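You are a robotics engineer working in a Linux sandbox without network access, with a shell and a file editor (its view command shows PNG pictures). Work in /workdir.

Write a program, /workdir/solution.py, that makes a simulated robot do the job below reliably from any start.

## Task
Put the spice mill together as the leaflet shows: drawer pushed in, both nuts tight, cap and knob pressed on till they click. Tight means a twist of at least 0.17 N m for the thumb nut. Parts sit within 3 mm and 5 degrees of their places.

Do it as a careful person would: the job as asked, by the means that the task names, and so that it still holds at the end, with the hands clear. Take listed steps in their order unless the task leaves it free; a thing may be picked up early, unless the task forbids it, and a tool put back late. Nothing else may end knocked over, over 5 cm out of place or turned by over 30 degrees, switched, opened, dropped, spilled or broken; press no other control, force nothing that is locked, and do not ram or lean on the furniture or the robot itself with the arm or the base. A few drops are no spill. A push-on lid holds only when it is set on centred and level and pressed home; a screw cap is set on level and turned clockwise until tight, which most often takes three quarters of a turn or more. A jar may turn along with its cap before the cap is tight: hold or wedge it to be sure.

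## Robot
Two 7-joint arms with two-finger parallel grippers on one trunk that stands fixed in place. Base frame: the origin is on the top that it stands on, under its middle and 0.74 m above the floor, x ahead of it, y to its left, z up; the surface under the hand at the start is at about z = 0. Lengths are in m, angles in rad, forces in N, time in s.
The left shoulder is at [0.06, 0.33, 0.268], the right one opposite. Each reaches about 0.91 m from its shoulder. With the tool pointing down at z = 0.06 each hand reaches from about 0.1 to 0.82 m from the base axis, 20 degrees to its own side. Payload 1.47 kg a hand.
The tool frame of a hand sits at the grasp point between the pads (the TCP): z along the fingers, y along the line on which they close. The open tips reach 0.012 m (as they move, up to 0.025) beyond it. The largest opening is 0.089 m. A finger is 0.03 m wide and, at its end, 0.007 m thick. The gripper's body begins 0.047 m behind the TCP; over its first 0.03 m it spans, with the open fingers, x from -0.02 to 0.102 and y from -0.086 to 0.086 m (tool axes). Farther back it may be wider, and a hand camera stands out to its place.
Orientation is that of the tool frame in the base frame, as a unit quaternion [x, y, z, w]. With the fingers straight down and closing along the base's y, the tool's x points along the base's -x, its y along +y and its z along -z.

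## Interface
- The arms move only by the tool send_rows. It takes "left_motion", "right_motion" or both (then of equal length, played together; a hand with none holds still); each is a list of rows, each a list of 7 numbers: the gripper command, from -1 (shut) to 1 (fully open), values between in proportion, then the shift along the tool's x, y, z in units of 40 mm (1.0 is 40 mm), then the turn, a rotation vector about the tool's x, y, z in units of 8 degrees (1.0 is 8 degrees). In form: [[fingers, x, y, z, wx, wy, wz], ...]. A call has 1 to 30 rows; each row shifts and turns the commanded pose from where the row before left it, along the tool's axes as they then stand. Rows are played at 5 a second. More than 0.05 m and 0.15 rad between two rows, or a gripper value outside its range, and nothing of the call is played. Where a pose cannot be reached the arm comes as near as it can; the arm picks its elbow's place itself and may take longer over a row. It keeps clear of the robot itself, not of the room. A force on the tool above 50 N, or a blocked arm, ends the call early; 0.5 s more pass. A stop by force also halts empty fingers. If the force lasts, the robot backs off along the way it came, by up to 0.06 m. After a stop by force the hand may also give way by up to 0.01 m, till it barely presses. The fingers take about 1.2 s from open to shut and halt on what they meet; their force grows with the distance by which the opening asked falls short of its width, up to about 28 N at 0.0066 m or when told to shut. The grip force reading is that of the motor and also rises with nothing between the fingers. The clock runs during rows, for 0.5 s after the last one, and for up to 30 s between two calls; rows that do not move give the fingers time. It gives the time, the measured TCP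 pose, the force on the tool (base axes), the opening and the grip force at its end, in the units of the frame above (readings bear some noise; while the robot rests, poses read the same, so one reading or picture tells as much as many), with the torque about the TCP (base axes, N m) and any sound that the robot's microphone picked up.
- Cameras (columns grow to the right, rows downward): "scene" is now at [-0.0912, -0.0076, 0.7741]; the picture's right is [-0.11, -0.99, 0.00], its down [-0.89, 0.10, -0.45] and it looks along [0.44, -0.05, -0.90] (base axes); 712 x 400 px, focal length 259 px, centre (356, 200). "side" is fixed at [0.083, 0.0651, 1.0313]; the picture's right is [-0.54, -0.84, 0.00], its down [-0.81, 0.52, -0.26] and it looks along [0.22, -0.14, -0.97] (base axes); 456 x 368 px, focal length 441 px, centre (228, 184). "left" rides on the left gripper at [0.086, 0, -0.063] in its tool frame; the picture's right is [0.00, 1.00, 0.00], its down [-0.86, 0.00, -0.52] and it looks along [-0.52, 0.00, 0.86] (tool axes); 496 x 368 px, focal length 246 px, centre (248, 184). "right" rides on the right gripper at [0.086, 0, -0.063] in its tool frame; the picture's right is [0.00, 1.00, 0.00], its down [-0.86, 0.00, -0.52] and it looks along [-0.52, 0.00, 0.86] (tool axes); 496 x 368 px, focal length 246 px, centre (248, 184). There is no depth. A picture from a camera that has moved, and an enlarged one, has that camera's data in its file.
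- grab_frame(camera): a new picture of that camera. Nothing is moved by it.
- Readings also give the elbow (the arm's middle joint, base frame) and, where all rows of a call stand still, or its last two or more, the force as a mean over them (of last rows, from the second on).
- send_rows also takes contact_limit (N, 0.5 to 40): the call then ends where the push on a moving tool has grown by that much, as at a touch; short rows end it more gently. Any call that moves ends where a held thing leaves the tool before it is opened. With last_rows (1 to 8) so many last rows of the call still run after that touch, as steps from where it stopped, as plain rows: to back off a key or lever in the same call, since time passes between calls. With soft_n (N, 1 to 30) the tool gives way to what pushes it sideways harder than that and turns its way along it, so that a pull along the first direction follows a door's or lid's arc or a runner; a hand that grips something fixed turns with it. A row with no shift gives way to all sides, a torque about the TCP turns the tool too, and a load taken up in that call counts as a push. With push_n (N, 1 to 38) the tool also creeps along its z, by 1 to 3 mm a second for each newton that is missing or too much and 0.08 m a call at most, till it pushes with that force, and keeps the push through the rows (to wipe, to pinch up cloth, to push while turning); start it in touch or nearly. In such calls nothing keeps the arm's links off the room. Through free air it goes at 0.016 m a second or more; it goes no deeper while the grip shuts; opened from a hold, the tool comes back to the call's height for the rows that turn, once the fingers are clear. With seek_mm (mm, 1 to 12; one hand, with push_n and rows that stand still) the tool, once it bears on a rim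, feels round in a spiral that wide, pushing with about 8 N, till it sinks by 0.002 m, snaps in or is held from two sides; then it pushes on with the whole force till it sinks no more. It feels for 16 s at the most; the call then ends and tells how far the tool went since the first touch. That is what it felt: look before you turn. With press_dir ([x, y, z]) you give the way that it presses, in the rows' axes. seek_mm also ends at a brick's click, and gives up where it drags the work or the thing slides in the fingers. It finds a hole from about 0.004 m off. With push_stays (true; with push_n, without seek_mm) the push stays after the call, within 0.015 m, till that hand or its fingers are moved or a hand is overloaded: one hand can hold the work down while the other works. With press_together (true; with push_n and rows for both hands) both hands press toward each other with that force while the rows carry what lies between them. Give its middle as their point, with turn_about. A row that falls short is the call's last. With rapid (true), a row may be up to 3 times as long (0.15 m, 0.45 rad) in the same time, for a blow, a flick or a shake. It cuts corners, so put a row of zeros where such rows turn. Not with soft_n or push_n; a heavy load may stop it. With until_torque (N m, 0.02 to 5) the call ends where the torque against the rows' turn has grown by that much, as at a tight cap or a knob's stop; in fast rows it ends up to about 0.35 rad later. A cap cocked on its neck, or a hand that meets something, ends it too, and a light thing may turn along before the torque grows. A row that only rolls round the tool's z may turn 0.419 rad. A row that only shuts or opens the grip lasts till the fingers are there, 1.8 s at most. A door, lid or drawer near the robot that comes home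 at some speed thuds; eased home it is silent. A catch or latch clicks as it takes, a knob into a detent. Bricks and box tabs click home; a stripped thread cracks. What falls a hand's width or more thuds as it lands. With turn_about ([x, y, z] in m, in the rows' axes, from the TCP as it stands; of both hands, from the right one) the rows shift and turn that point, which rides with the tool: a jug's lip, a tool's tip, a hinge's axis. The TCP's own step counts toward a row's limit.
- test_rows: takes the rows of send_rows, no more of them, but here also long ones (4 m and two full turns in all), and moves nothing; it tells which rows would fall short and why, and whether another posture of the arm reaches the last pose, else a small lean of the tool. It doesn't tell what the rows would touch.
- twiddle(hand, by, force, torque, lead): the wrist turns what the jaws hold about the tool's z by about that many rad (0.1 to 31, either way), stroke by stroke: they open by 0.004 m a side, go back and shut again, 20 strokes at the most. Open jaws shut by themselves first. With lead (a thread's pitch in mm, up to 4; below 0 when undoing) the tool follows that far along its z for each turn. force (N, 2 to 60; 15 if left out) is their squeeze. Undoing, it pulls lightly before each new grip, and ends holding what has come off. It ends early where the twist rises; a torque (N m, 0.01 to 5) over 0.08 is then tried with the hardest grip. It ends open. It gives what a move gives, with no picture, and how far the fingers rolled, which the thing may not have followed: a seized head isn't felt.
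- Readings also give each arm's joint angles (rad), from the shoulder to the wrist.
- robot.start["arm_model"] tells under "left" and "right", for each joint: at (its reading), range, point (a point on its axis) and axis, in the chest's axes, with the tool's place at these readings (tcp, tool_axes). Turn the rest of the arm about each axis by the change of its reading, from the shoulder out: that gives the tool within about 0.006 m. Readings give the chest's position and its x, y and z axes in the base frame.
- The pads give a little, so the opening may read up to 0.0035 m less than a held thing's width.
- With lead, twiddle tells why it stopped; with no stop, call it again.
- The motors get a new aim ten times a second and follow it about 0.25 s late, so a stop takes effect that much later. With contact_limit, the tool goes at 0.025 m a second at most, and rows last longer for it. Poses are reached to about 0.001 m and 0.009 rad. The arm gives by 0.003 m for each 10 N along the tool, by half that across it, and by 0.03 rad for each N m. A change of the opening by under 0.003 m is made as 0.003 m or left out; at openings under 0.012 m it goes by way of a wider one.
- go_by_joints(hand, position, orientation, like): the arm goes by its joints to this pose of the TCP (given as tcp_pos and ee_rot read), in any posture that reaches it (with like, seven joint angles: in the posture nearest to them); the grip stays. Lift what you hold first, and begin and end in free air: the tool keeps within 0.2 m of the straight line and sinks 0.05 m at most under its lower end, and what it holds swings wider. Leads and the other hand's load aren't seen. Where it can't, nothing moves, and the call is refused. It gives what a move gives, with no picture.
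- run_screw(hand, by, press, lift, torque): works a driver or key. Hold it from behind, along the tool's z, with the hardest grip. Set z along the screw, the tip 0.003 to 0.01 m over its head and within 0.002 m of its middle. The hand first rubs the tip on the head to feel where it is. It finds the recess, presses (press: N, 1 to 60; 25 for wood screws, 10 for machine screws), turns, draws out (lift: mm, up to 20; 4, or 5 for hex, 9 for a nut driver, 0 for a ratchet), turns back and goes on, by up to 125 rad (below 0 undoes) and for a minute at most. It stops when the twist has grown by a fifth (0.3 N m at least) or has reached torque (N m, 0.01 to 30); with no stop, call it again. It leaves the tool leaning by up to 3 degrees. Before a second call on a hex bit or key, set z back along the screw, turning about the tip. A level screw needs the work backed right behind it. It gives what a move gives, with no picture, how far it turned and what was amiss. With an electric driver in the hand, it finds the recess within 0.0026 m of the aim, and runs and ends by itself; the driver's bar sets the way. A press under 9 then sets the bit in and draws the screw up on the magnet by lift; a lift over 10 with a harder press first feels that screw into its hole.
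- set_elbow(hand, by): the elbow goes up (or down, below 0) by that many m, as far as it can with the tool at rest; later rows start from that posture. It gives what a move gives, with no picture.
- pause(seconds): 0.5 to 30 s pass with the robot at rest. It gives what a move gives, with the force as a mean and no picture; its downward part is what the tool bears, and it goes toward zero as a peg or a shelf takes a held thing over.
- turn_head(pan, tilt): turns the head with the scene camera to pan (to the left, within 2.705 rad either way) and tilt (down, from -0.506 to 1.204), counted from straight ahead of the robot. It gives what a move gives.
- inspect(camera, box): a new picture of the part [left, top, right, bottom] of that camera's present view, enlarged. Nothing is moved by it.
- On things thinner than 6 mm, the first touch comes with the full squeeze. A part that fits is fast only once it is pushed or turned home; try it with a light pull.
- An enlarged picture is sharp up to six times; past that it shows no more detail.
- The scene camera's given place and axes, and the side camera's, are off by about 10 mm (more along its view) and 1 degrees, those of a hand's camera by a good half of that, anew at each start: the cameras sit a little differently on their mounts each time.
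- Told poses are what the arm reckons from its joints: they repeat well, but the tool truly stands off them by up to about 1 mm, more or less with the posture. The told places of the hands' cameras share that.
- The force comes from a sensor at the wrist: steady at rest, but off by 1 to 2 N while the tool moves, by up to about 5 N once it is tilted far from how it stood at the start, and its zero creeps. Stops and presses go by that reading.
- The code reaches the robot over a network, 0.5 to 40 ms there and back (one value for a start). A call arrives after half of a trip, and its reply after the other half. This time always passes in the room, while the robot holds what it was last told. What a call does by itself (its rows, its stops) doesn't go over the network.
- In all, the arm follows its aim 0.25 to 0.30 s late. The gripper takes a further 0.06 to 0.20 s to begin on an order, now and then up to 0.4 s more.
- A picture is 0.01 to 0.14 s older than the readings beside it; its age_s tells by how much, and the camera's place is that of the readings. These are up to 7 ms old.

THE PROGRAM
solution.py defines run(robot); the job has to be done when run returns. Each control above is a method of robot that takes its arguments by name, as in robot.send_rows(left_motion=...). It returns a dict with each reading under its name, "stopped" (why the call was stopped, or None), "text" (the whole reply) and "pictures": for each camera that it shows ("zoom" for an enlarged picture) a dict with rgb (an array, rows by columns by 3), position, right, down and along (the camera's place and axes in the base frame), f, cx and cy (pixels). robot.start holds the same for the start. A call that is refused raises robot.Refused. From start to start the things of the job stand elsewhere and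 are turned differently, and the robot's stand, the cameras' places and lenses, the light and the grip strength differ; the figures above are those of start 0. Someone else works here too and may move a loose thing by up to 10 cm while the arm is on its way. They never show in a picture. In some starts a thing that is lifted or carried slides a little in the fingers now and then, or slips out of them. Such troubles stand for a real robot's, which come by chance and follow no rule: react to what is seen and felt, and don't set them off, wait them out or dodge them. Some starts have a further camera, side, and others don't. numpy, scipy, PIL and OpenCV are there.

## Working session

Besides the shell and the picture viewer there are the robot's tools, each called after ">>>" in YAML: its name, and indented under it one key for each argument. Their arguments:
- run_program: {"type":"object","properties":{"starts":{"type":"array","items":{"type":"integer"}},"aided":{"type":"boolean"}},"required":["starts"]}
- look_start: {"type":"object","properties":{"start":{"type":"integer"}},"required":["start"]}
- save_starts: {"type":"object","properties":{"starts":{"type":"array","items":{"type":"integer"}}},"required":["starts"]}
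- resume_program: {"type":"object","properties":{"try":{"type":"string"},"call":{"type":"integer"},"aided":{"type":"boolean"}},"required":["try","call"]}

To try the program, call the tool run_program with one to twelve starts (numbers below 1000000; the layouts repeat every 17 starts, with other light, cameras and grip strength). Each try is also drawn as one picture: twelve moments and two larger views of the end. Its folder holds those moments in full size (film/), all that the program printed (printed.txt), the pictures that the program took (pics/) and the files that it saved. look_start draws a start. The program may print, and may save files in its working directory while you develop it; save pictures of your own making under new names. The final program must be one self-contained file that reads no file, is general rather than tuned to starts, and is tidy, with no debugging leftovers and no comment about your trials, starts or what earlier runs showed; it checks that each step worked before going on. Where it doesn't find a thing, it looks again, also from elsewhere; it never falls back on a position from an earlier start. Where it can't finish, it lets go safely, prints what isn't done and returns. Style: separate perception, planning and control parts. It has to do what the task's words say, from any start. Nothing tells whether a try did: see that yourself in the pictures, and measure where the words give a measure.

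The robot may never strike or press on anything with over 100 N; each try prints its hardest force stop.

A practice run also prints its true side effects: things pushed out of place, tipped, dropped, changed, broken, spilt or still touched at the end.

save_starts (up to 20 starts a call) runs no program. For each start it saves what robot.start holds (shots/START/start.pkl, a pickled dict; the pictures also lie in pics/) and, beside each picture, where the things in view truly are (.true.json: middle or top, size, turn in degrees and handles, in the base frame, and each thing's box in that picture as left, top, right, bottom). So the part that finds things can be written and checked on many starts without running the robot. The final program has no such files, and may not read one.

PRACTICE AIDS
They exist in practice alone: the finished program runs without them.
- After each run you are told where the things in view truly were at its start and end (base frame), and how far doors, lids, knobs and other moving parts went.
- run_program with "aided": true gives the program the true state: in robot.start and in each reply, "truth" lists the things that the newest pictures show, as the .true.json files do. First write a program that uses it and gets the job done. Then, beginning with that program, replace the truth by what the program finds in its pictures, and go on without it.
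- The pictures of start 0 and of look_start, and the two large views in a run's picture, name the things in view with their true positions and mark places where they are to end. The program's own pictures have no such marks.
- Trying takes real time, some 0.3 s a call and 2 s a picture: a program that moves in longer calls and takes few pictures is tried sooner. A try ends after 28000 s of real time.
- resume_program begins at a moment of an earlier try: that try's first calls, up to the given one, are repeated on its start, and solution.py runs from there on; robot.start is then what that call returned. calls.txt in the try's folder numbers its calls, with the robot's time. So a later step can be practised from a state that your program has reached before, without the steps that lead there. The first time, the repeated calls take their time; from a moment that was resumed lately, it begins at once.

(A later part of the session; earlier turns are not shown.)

View /tmp/m.jpg

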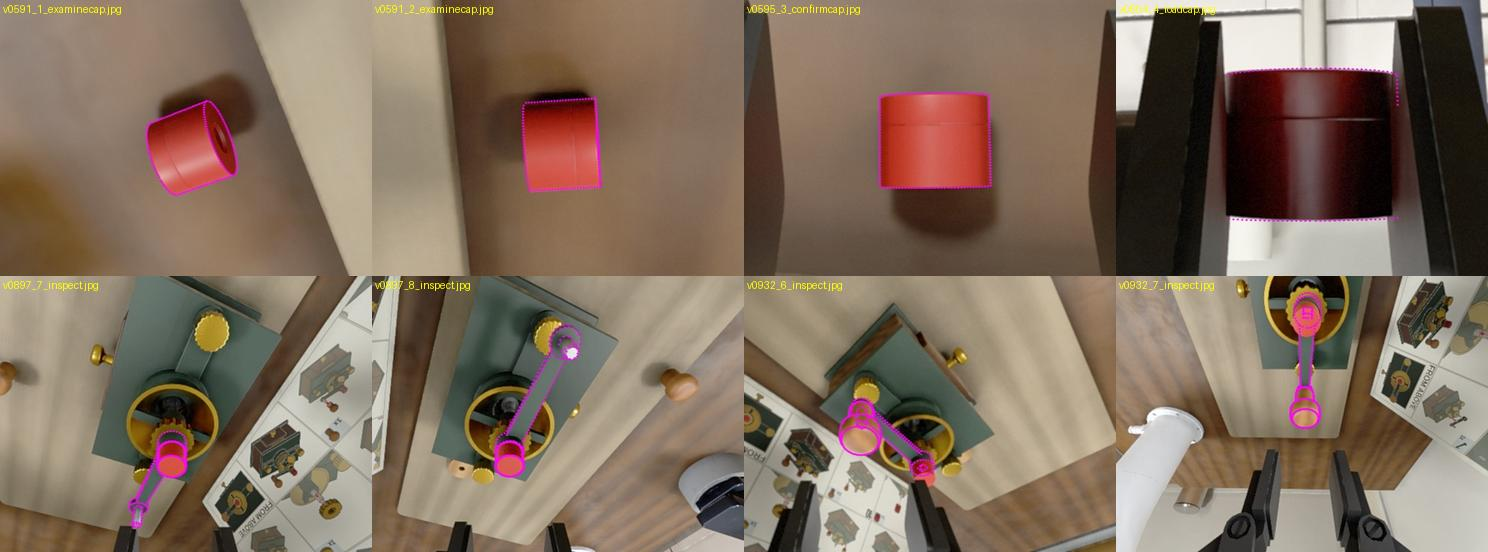

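```bash
cd /workdir; wc -l src/*; cat src/0_head.py src/a_geometry.py src/b_models.py
```

```text
    11 src/0_head.py
   264 src/a_geometry.py
   269 src/b_models.py
   178 src/c_views.py
   276 src/d_finding.py
   124 src/e_survey.py
    80 src/k_kinematics.py
    75 src/l_room.py
    70 src/m_grasps.py
   366 src/n_planner.py
   148 src/o_control.py
   130 src/p_mover.py
   176 src/q_lookout.py
   336 src/r_job.py
  2503 total
"""Put the spice mill together as its leaflet shows."""
import copy
import functools
import itertools

import cv2
import numpy as np
from scipy.linalg import block_diag
from scipy.ndimage import gaussian_filter
from scipy.spatial import cKDTree
from scipy.spatial.transform import Rotation
# ======================================================================================
# Geometry: rotations, poses and meshes
# ======================================================================================
MM = 0.001
DEG = np.pi / 180
EX, EY, EZ = np.eye(3)
CUBE = np.array(list(itertools.product((-1, 1), repeat=3)))


def norm(v):
    return float(np.sqrt(np.dot(v, v)))


def unit(v):
    return np.asarray(v, float) / max(norm(v), 1e-12)


def units(vectors):
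    return vectors / np.maximum(np.linalg.norm(vectors, axis=-1, keepdims=True), 1e-12)


def dots(a, b):
    return np.einsum("...i,...i->...", a, b)


def cross(a, b):
    return a[..., [1, 2, 0]] * b[..., [2, 0, 1]] - a[..., [2, 0, 1]] * b[..., [1, 2, 0]]


def wrap(angle, period=2 * np.pi):
    return (angle + period / 2) % period - period / 2


def heading(angle):
    return np.array([np.cos(angle), np.sin(angle), 0.0])


def azimuth(v):
    return float(np.arctan2(v[1], v[0]))


def turn(vector):
    """Rotation matrix of a rotation vector."""
    return cv2.Rodrigues(np.asarray(vector, float))[0]


def turn_vector(matrix):
    return Rotation.from_matrix(matrix).as_rotvec()


def orthonormal(matrix):
    u, _, v = np.linalg.svd(matrix)
    return u @ v


def turn_between(a, b):
    """The least rotation that takes the direction a to the direction b."""
    a, b = unit(a), unit(b)
    axis = np.cross(a, b)
    if norm(axis) < 1e-9:
        return np.eye(3) if a @ b > 0 else turn(np.pi * unit(np.cross(a, [0.3, 0.8, 0.5])))
    return turn(unit(axis) * np.arctan2(norm(axis), a @ b))


class Pose:
    """A frame: its origin p and its axes, the columns of R."""

    def __init__(self, p=(0, 0, 0), R=None):
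        self.p = np.array(p, float)
        self.R = np.eye(3) if R is None else np.array(R, float)

    def __mul__(self, other):
        return Pose(self.p + self.R @ other.p, self.R @ other.R)

    def __call__(self, points):
        return np.asarray(points, float) @ self.R.T + self.p

    def inverse(self):
        return Pose(-self.p @ self.R, self.R.T)

    def local(self, points):
        return (np.asarray(points, float) - self.p) @ self.R

    def shifted(self, by):
        return Pose(self.p + by, self.R)

    def raised(self, by):
        return Pose(self.p + by * EZ, self.R)

    def turned(self, vector, about=None):
        """Turned by a rotation vector in base axes, about its origin or a given point."""
        R = turn(vector)
        about = self.p if about is None else np.asarray(about, float)
        return Pose(about + R @ (self.p - about), R @ self.R)

    def stepped(self, step):
        return Pose(self.p + step[:3], turn(step[3:6]) @ self.R)

    def step_to(self, other):
        return np.r_[other.p - self.p, turn_vector(other.R @ self.R.T)]

    def toward(self, other, share):
        return self.stepped(self.step_to(other) * share)

    @property
    def yaw(self):
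        return azimuth(self.R[:, 0])

    @property
    def tilt(self):
        return float(np.arccos(np.clip(self.R[2, 2], -1, 1)))


def level(p, yaw=0.0):
    return Pose(p, turn(yaw * EZ))


def lathe(profile, material, at=(0, 0, 0), axis=EZ, sides=32):
    """A solid of revolution; the (r, z) profile, in mm, runs counter-clockwise."""
    angles = np.arange(sides) * 2 * np.pi / sides
    points, rings, faces, materials = [], [], [], []
    for r, z in profile:
        count = sides if r > 0 else 1
        rings.append(len(points) + np.arange(sides) % count)
        points += [(r * np.cos(a), r * np.sin(a), z) for a in angles[:count]]
    for k in range(len(profile)):
        low, high = rings[k], rings[(k + 1) % len(profile)]
        for i in range(sides):
            j = (i + 1) % sides
            for face in ((low[i], low[j], high[j]), (low[i], high[j], high[i])):
                if len(set(face)) == 3:
                    faces.append(face)
                    materials.append(material)
    return (np.array(points) @ turn_between(EZ, axis).T + at) * MM, faces, materials


def prism(outline, low, high, material):
    """An upright prism over a convex counter-clockwise outline, in mm."""
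    n = len(outline)
    points = [(x, y, z) for z in (low, high) for x, y in outline]
    faces = [(0, i + 1, i) for i in range(1, n - 1)] + [(n, n + i, n + i + 1) for i in range(1, n - 1)]
    for i in range(n):
        j = (i + 1) % n
        faces += [(i, j, n + j), (i, n + j, n + i)]
    return np.array(points, float) * MM, faces, [material] * len(faces)


def rounded(xs, ys, radius):
    """The outline of a rectangle with round corners."""
    (x0, x1), (y0, y1) = (np.sort(ends) + [radius, -radius] for ends in (xs, ys))
    return [corner + radius * heading((k + step / 3) * np.pi / 2)[:2]
            for k, corner in enumerate([(x1, y1), (x0, y1), (x0, y0), (x1, y0)]) for step in range(4)]


def squared(solid, radius, half_x, half_y):
    """A lathed solid with its circles of the given radius drawn out to rectangles, in mm."""
    points, faces, materials = solid
    ring = np.isclose(np.hypot(points[:, 0], points[:, 1]), radius * MM)
    points[ring, :2] *= np.array([half_x, half_y]) * MM / np.abs(points[ring, :2]).max(1, keepdims=True)
    return points, faces, materials


def block(xs, ys, zs, material):
    (x0, x1), (y0, y1) = sorted(xs), sorted(ys)
    return prism([(x0, y0), (x1, y0), (x1, y1), (x0, y1)], *zs, material)


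def cylinder(radius, low, high, material, at=(0, 0, 0), bore=0.0, axis=EZ, sides=32):
    return lathe([(bore, low), (radius, low), (radius, high), (bore, high)], material, at, axis, sides)


class Mesh:
    """Solids joined to one body, with the edges and the surface points that pictures show of it."""

    def __init__(self, *solids):
        starts = np.cumsum([0] + [len(s[0]) for s in solids])
        self.points = np.vstack([s[0] for s in solids])
        self.faces = np.vstack([np.array(s[1]) + k for s, k in zip(solids, starts)])
        self.materials = np.concatenate([s[2] for s in solids])
        corners = self.points[self.faces]
        normals = cross(corners[:, 1] - corners[:, 0], corners[:, 2] - corners[:, 0])
        self.areas = np.linalg.norm(normals, axis=1) / 2
        self.normals = normals / np.maximum(2 * self.areas, 1e-15)[:, None]
        self.offsets = dots(self.normals, corners[:, 0])
        ends = np.sort(np.stack([self.faces, np.roll(self.faces, -1, 1)], -1).reshape(-1, 2), 1)
        order = np.lexsort(ends.T)
        self.edges, self.beside = ends[order[::2]], order.reshape(-1, 2) // 3
        self.creases = dots(*self.normals[self.beside.T]) < np.cos(33 * DEG)
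        self.middle = (self.points.min(0) + self.points.max(0)) / 2
        self.corners = self.middle + CUBE * (self.points.max(0) - self.middle)
        self.radius = float(np.linalg.norm(self.points - self.middle, axis=1).max())
        self.samples = int(np.clip(40 * len(solids), 220, 1400))

    def cloud(self):
        """Points on the creases and the surface, close enough together to stand for the body."""
        spacing = max(4 * MM, self.radius / 20)
        creases = [np.linspace(a, b, int(norm(b - a) / spacing) + 2) for a, b in self.points[self.edges[self.creases]]]
        points = np.vstack([self.points, *creases, self.surface(int(self.areas.sum() / spacing ** 2) + 1)[0]])
        return points[np.sort(np.unique(np.rint(points / spacing * 3), axis=0, return_index=True)[1])]

    def facing(self, eye):
        return self.normals @ eye > self.offsets

    def cast(self, eye, rays):
        """How far each unit ray from the eye runs till it meets this body, and the material there."""
        lengths, materials = np.full(len(rays), np.inf), np.full(len(rays), -1)
        ahead = self.middle - eye
        near = np.flatnonzero(ahead @ ahead - np.maximum(rays @ ahead, 0) ** 2 < self.radius ** 2
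                              if norm(ahead) > self.radius else np.ones(len(rays)))
        front = np.flatnonzero(self.facing(eye)) if len(near) else []
        if len(front) == 0:
            return lengths, materials
        a, b, c = (self.points[self.faces[front]] - eye).transpose(1, 0, 2)
        walls = [cross(*pair).T.astype(np.float32) for pair in ((a, b), (b, c), (c, a))]
        for start in range(0, len(near), 1000):
            some = near[start:start + 1000]
            chosen = rays[some].astype(np.float32)
            ray, face = np.nonzero((chosen @ walls[0] <= 0) & (chosen @ walls[1] <= 0) & (chosen @ walls[2] <= 0))
            normals = self.normals[front[face]]
            run = dots(normals, a[face]) / np.minimum(dots(normals, rays[some[ray]]), -1e-9)
            order = np.argsort(-run)
            lengths[some[ray[order]]] = run[order]
            materials[some[ray[order]]] = self.materials[front[face[order]]]
        return lengths, materials

    def shows(self, eye, points):
        """Which of the points this body leaves in sight of the eye."""
        lengths = np.linalg.norm(points - eye, axis=1)
        return self.cast(eye, (points - eye) / lengths[:, None])[0] > lengths - 0.4 * MM

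    def outline(self, eye, count):
        """Points spread over the edges seen from the eye, their tangents and the length each stands for."""
        front = self.facing(eye)[self.beside]
        rim = front[:, 0] != front[:, 1]
        chosen = np.flatnonzero(rim | (self.creases & front[:, 0]))
        a, b = self.points[self.edges[chosen].T]
        ray = (a + b) / 2 - eye
        seen = np.linalg.norm(cross(b - a, ray), axis=1) / np.linalg.norm(ray, axis=1)
        total = np.cumsum(seen)
        marks = (np.arange(count) + 0.5) * total[-1] / count
        k = np.searchsorted(total, marks)
        share = 1 - (total[k] - marks) / seen[k]
        points = a[k] + (b - a)[k] * share[:, None]
        shown = self.shows(eye, points)
        self.last = (chosen[k][shown], share[shown])  # DEV
        weights = np.where(rim[chosen[k]], 1.0, 0.5) * total[-1] / count
        return points[shown], (b - a)[k][shown], weights[shown]

    def surface(self, count, areas=None):
        """Points spread evenly over the surface, and the faces that they lie on."""
        total = np.cumsum(self.areas if areas is None else areas)
        face = np.searchsorted(total, (np.arange(count) + 0.5) * total[-1] / count)
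        s, t = (np.arange(count)[:, None] * [0.7548777, 0.5698403] % 1).T
        s, t = np.where(s + t > 1, 1 - s, s), np.where(s + t > 1, 1 - t, t)
        a, b, c = self.points[self.faces[face]].transpose(1, 0, 2)
        return a + (b - a) * s[:, None] + (c - a) * t[:, None], face

    def patches(self, eye, count):
        """Points spread over the surface seen from the eye, their materials and the area each stands for."""
        areas = self.areas * np.maximum(self.normals @ unit(eye - self.middle), 0)
        points, faces = self.surface(count, areas)
        shown = self.shows(eye, points)
        return points[shown], self.materials[faces[shown]], np.full(shown.sum(), areas.sum() / count)
# ======================================================================================
# Shapes of the things on the table, in mm. Each stands on z = 0 as it does in the mill.
# ======================================================================================
GREEN, BRASS, RED, BEECH, STEEL, WALNUT, PINE, BOARD, PAPER, ROBOT, TABLE = range(11)
BOARD_TOP, CASE_TOP = 12 * MM, 78 * MM


def case_mesh():
    stud = [(0, 77.9), (2.9, 77.9), (2.9, 90.2), (2.1, 91), (0, 91)]
    return Mesh(block((-80, 80), (-50, 50), (0, 3), GREEN),
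                block((-89.6, 89.6), (-59.8, 59.8), (3, 8.9), GREEN),
                block((-82.4, -41.4), (-54.8, 54.8), (10, 68.5), WALNUT),
                block((41.4, 82.4), (-54.8, 54.8), (10, 68.5), WALNUT),
                block((-41.4, 41.4), (-54.8, -46), (48.5, 68.5), WALNUT),
                block((-41.4, 41.4), (46, 54.8), (10, 68.5), WALNUT),
                block((-30, 30), (-55.3, -54.8), (53.8, 64), BRASS),
                squared(cylinder(99, 68.5, 77.9, GREEN, bore=21.35), 99, 87.9, 58.9),
                lathe([(3.9, 51), (13.45, 51), (13.45, 58.2), (4.7, 58.2), (3.9, 57.2)], BRASS),
                *(lathe(stud, STEEL, (x, 0, 0), sides=12) for x in (-74, 74)))


def drawer_mesh():
    side = [(34.8, 0), (40, 0), (40, 88), (36, 96), (34.8, 96)]
    knob = [(0, 0), (3.3, 0), (3.3, 11), (7.1, 11.5), (10.1, 14.5), (10.1, 18.7), (7.1, 22), (0, 22.7)]
    return Mesh(block((-46.5, 46.5), (-7.6, 0), (0, 42), WALNUT),
                prism(side, 0, 33.6, PINE), prism([(-x, y) for x, y in side[::-1]], 0, 33.6, PINE),
                block((-34.8, 34.8), (90.8, 96), (0, 33.6), PINE),
                block((-34.8, 34.8), (0, 90.8), (0, 4.4), PINE),
                lathe(knob, BRASS, (0, -7.6, 21), -EY, sides=20))


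def spindle_mesh():
    body = [(0, 0), (2.5, 0), (3.7, 2), (3.7, 7.4), (17, 7.4), (8.9, 25), (5, 25), (5, 87), (0, 87)]
    return Mesh(lathe(body, STEEL, sides=24), block((-3.5, 3.5), (-3.5, 3.5), (87, 99), STEEL),
                lathe([(0, 99), (3, 99), (3, 108), (2.2, 109), (0, 109)], STEEL, sides=12))


def ring_mesh():
    return Mesh(lathe([(17.5, 0), (20.35, 0), (20.35, 15.8), (27.5, 15.8), (27.5, 24.8), (14.6, 24.8),
                       (12.7, 17)], STEEL))


def hopper_mesh():
    halves = [solid for s in (-1, 1) for solid in (
        block((s * 31, s * 68), (-10.9, 10.9), (0, 5.25), GREEN),
        cylinder(12.6, 0, 5.3, GREEN, (s * 74, 0, 0), bore=3.4, sides=20),
        block((-4.2, 4.2), (s * 10, s * 33), (34, 38.5), GREEN))]
    foot = [(29, 0), (33.8, 0), (33.8, 15.4), (23, 17), (15.9, 17), (15.9, 11), (29, 11)]
    return Mesh(lathe(foot, GREEN), lathe([(15.9, 17), (21, 17), (38.2, 39.8), (34.7, 39.8)], BRASS),
                cylinder(11.3, 34, 51.5, GREEN, bore=5.3, sides=24), *halves)


def nut_mesh():
    return Mesh(lathe([(0, 12), (3.6, 12), (3.6, 0), (7.85, 0), (7.85, 10.2), (11.7, 10.2), (11.7, 21),
                       (10.5, 22), (0, 22)], BRASS, sides=24))


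def wheel_mesh():
    return Mesh(cylinder(16.4, 0, 8, BRASS, bore=6))


def crank_mesh():
    return Mesh(squared(cylinder(11, 0, 11.8, GREEN, bore=1), 1, 3.6, 3.6),
                prism([(7, -6.8), (79, -4.9), (79, 4.9), (7, 6.8)], 0, 5.2, GREEN),
                cylinder(8.9, 0, 5.8, GREEN, (82, 0, 0), sides=24),
                lathe([(0, 5.8), (4, 5.8), (4, 24.5), (3.2, 25.5), (0, 25.5)], STEEL, (82, 0, 0), sides=16))


def cap_mesh():
    return Mesh(lathe([(0, 11), (3.3, 11), (3.6, 0), (10, 0), (10, 16), (0, 16)], RED))


def knob_mesh():
    return Mesh(lathe([(0, 18), (4.2, 18), (4.2, 0), (9.9, 0), (9.9, 19.8), (14.85, 25.2), (14.85, 34.3),
                       (13.3, 37.9), (7, 40), (0, 40)], BEECH))


def board_mesh():
    return Mesh(prism(rounded((-329.3, 329.3), (-139.6, 139.6), 11.5), 1.8, 11.9, BOARD))


def rest_mesh():
    """The wooden rest that is fixed to the board."""
    return Mesh(cylinder(20, 0, 9.7, BEECH, bore=4.4))


def leaflet_mesh():
    """The sheet on its stand, from the middle of its lower edge."""
    points, faces, materials = prism([(0, 0), (193, 0), (193, 265)], -210, 210, PAPER)
    return Mesh((points[:, [2, 0, 1]], faces, materials))


# The robot's own parts.
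WIDEST = 0.0887


def tip_reach(opening):
    """How far the finger tips stand beyond the TCP: they swing on links."""
    link, pivot = 55 * MM, 9 * MM
    return np.sqrt(link ** 2 - (opening / 2 - pivot) ** 2) - 30 * MM


def finger_boxes(opening):
    """Pads, plates and backs of the fingers in the tool's frame, as ranges of x, y and z."""
    y, tip = opening / 2 / MM, tip_reach(opening) / MM
    return [box for s in (-1, 1) for box in (
        ((-14.7, 14.7), (s * y, s * (y + 2)), (tip - 38.4, tip - 1.2)),
        ((-15.6, 15.6), (s * (y + 2), s * (y + 7)), (tip - 40.4, tip - 0.1)),
        ((-7.5, 7.5), (s * (y + 7), s * (y + 13.9)), (tip - 40.4, tip - 10)))]


def finger_mesh(opening):
    plates = [prism(rounded(xs, zs, 2.9), -max(ys), -min(ys), ROBOT) for xs, ys, zs in finger_boxes(opening)]
    mesh = Mesh(*((points @ turn(np.pi / 2 * EX).T, *rest) for points, *rest in plates))
    mesh.creases[:] = False
    return mesh


def mast_mesh():
    return Mesh(cylinder(49, 0, 46, ROBOT, sides=12), block((-90, 58), (-32, 32), (46, 108), ROBOT),
                cylinder(19, 0, 420, ROBOT, (-3, 0, 105), axis=(-0.16, 0, 1), sides=8))


def pedestal_mesh():
    return Mesh(cylinder(64, 0, 10, ROBOT, sides=16), cylinder(47, 10, 200, ROBOT, sides=12))


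class Kind:
    """A kind of thing. Its lump is the ball (middle and radius in mm) that shows best from afar.

    A kind with a floor stands level at that height; the others may lie in any way.
    """

    def __init__(self, name, mesh, lump, radius, is_round=False, floor=None):
        self.name, self.mesh, self.is_round, self.floor, self.tips = name, mesh, is_round, floor, floor is None
        self.lump, self.radius = np.array(lump) * MM, radius * MM


CUTTING_BOARD = Kind("board", board_mesh(), (0, 0, 12), 140, floor=0)
REST = Kind("rest", rest_mesh(), (0, 0, 8), 20, is_round=True, floor=BOARD_TOP)
LEAFLET = Kind("leaflet", leaflet_mesh(), (0, 96, 132), 140, floor=0)
CASE = Kind("case", case_mesh(), (0, 0, 70), 60, floor=BOARD_TOP)
DRAWER = Kind("drawer", drawer_mesh(), (0, 44, 20), 42)
SPINDLE = Kind("spindle", spindle_mesh(), (0, 0, 15), 14, is_round=True)
RING = Kind("burr ring", ring_mesh(), (0, 0, 16), 24, is_round=True)
HOPPER = Kind("hopper", hopper_mesh(), (0, 0, 28), 34)
NUT = Kind("thumb nut", nut_mesh(), (0, 0, 14), 11, is_round=True)
WHEEL = Kind("setting wheel", wheel_mesh(), (0, 0, 4), 15, is_round=True)
CRANK = Kind("crank", crank_mesh(), (0, 0, 6), 11)
CAP = Kind("cap", cap_mesh(), (0, 0, 8), 10, is_round=True)
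KNOB = Kind("knob", knob_mesh(), (0, 0, 28), 14, is_round=True)


class Thing:
    """A mesh at a pose."""

    def __init__(self, mesh, pose, kind=None):
        self.mesh, self.pose, self.kind = mesh, pose, kind

    @classmethod
    def of(cls, kind, pose):
        return cls(kind.mesh, pose, kind)

    @property
    def middle(self):
        return self.pose(self.mesh.middle)

    @property
    def corners(self):
        return self.pose(self.mesh.corners)

    @property
    def cloud(self):
        return self.pose(self.mesh.cloud)


def met_behind(eye, points, things):
    """For the rays from the eye to the points: how far behind them a thing is met, and its material."""
    rays = units(points - eye)
    lengths, materials = np.full(len(rays), np.inf), np.full(len(rays), -1)
    for thing in things:
        met, material = thing.mesh.cast(thing.pose.local(eye), rays @ thing.pose.R)
        materials[met < lengths] = material[met < lengths]
        lengths = np.minimum(lengths, met)
    return lengths - np.linalg.norm(points - eye, axis=1), materials


def ground(points, things):
    """The height of what bears loose things under each point."""
    height = np.zeros(np.shape(points)[:-1])
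    for thing in things:
        if thing.kind in (CUTTING_BOARD, REST, CASE):
            x, y = np.moveaxis((points[..., :2] - thing.pose.p[:2]) @ thing.pose.R[:2, :2], -1, 0)
            half_x, half_y, top = thing.mesh.corners.max(0)
            over = np.hypot(x, y) < half_x if thing.kind.is_round else (abs(x) < half_x) & (abs(y) < half_y)
            height = np.maximum(height, over * (thing.kind.floor + min(top, CASE_TOP)))
    return height


class Seat:
    """The place of a part in the case's frame, and the way by which it comes in from free air; in mm.

    A part that has to be pushed, turned or pressed home is first set on short of its place.
    """

    def __init__(self, kind, place, way, short=(0, 0, 0), yaws=(0.0,)):
        self.kind, self.place, self.way, self.short = kind, *(np.array(v) * MM for v in (place, way, short))
        self.yaws = np.arange(24) * 15 * DEG if kind.is_round else yaws


# In the leaflet's order.
SEATS = [Seat(DRAWER, (0, -54.7, 9.5), (0, -108, 1.5), (0, -45, 1.5)),
         Seat(SPINDLE, (0, 0, 51), (0, 0, 35)),
         Seat(RING, (0, 0, 62), (0, 0, 106)),
         Seat(HOPPER, (0, 0, 78), (0, 0, 90), yaws=(0.0, np.pi)),
         Seat(NUT, (-74, 0, 83.7), (0, 0, 16), (0, 0, 6.6)),
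         Seat(NUT, (74, 0, 83.7), (0, 0, 16), (0, 0, 6.6)),
         Seat(WHEEL, (0, 0, 129.5), (0, 0, 38)),
         Seat(CRANK, (0, 0, 137.5), (0, 0, 30)),
         Seat(CAP, (0, 0, 149.5), (0, 0, 18), (0, 0, 2.3)),
         Seat(KNOB, (82, 0, 143.3), (0, 0, 28), (0, 0, 3.5))]
CRANK_PIN, SPINDLE_SQUARE = np.array([82, 0, 5.8]) * MM, np.array([0, 0, 93]) * MM
DRAWER_KNOB, DRAWER_KNOB_WIDTH, SILL = np.array([0, -24.3, 21]) * MM, 20 * MM, np.array([0, -59.8, 9]) * MM


class Scene:
    """Where everything is believed to be."""

    def __init__(self):
        self.fixed = [Thing(mast_mesh(), Pose())] + [Thing(pedestal_mesh(), Pose((0.06, y, 0))) for y in (0.33, -0.33)]
        self.mill, self.loose = [], []

    @property
    def case(self):
        return self.mill[0]

    @property
    def things(self):
        return self.fixed + self.mill + self.loose

    def without(self, *things):
        return [thing for thing in self.things if thing not in things]

    def first(self, kind):
        return next(thing for thing in self.things if thing.kind is kind)

    def on_spindle(self, pose):
        """The pose, shifted sideways to the head of the spindle."""
        return pose.shifted((self.first(SPINDLE).pose(SPINDLE_SQUARE) - pose.p) * [1, 1, 0])

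    def place_of(self, seat):
        """Where a part belongs, as the part that takes it stands now."""
        if seat.kind is KNOB:
            return self.first(CRANK).pose * Pose(CRANK_PIN)
        pose = self.case.pose * Pose(seat.place)
        return self.on_spindle(pose) if seat.kind in (WHEEL, CRANK, CAP) else pose

    def whole_mill(self, but=None):
        """The case with the parts on it, as one thing."""
        solids = [(self.case.pose.local(t.pose(t.mesh.points)), t.mesh.faces, t.mesh.materials)
                  for t in self.mill if t is not but or t is self.case]
        kind = Kind("mill", Mesh(*solids), CASE.lump / MM, CASE.radius / MM, floor=CASE.floor)
        kind.mesh.samples = 300 + sum(thing.mesh.samples for thing in self.mill[:5])
        return Thing.of(kind, self.case.pose)

    def move_mill(self, pose):
        motion = pose * self.case.pose.inverse()
        for thing in self.mill:
            thing.pose = motion * thing.pose
```

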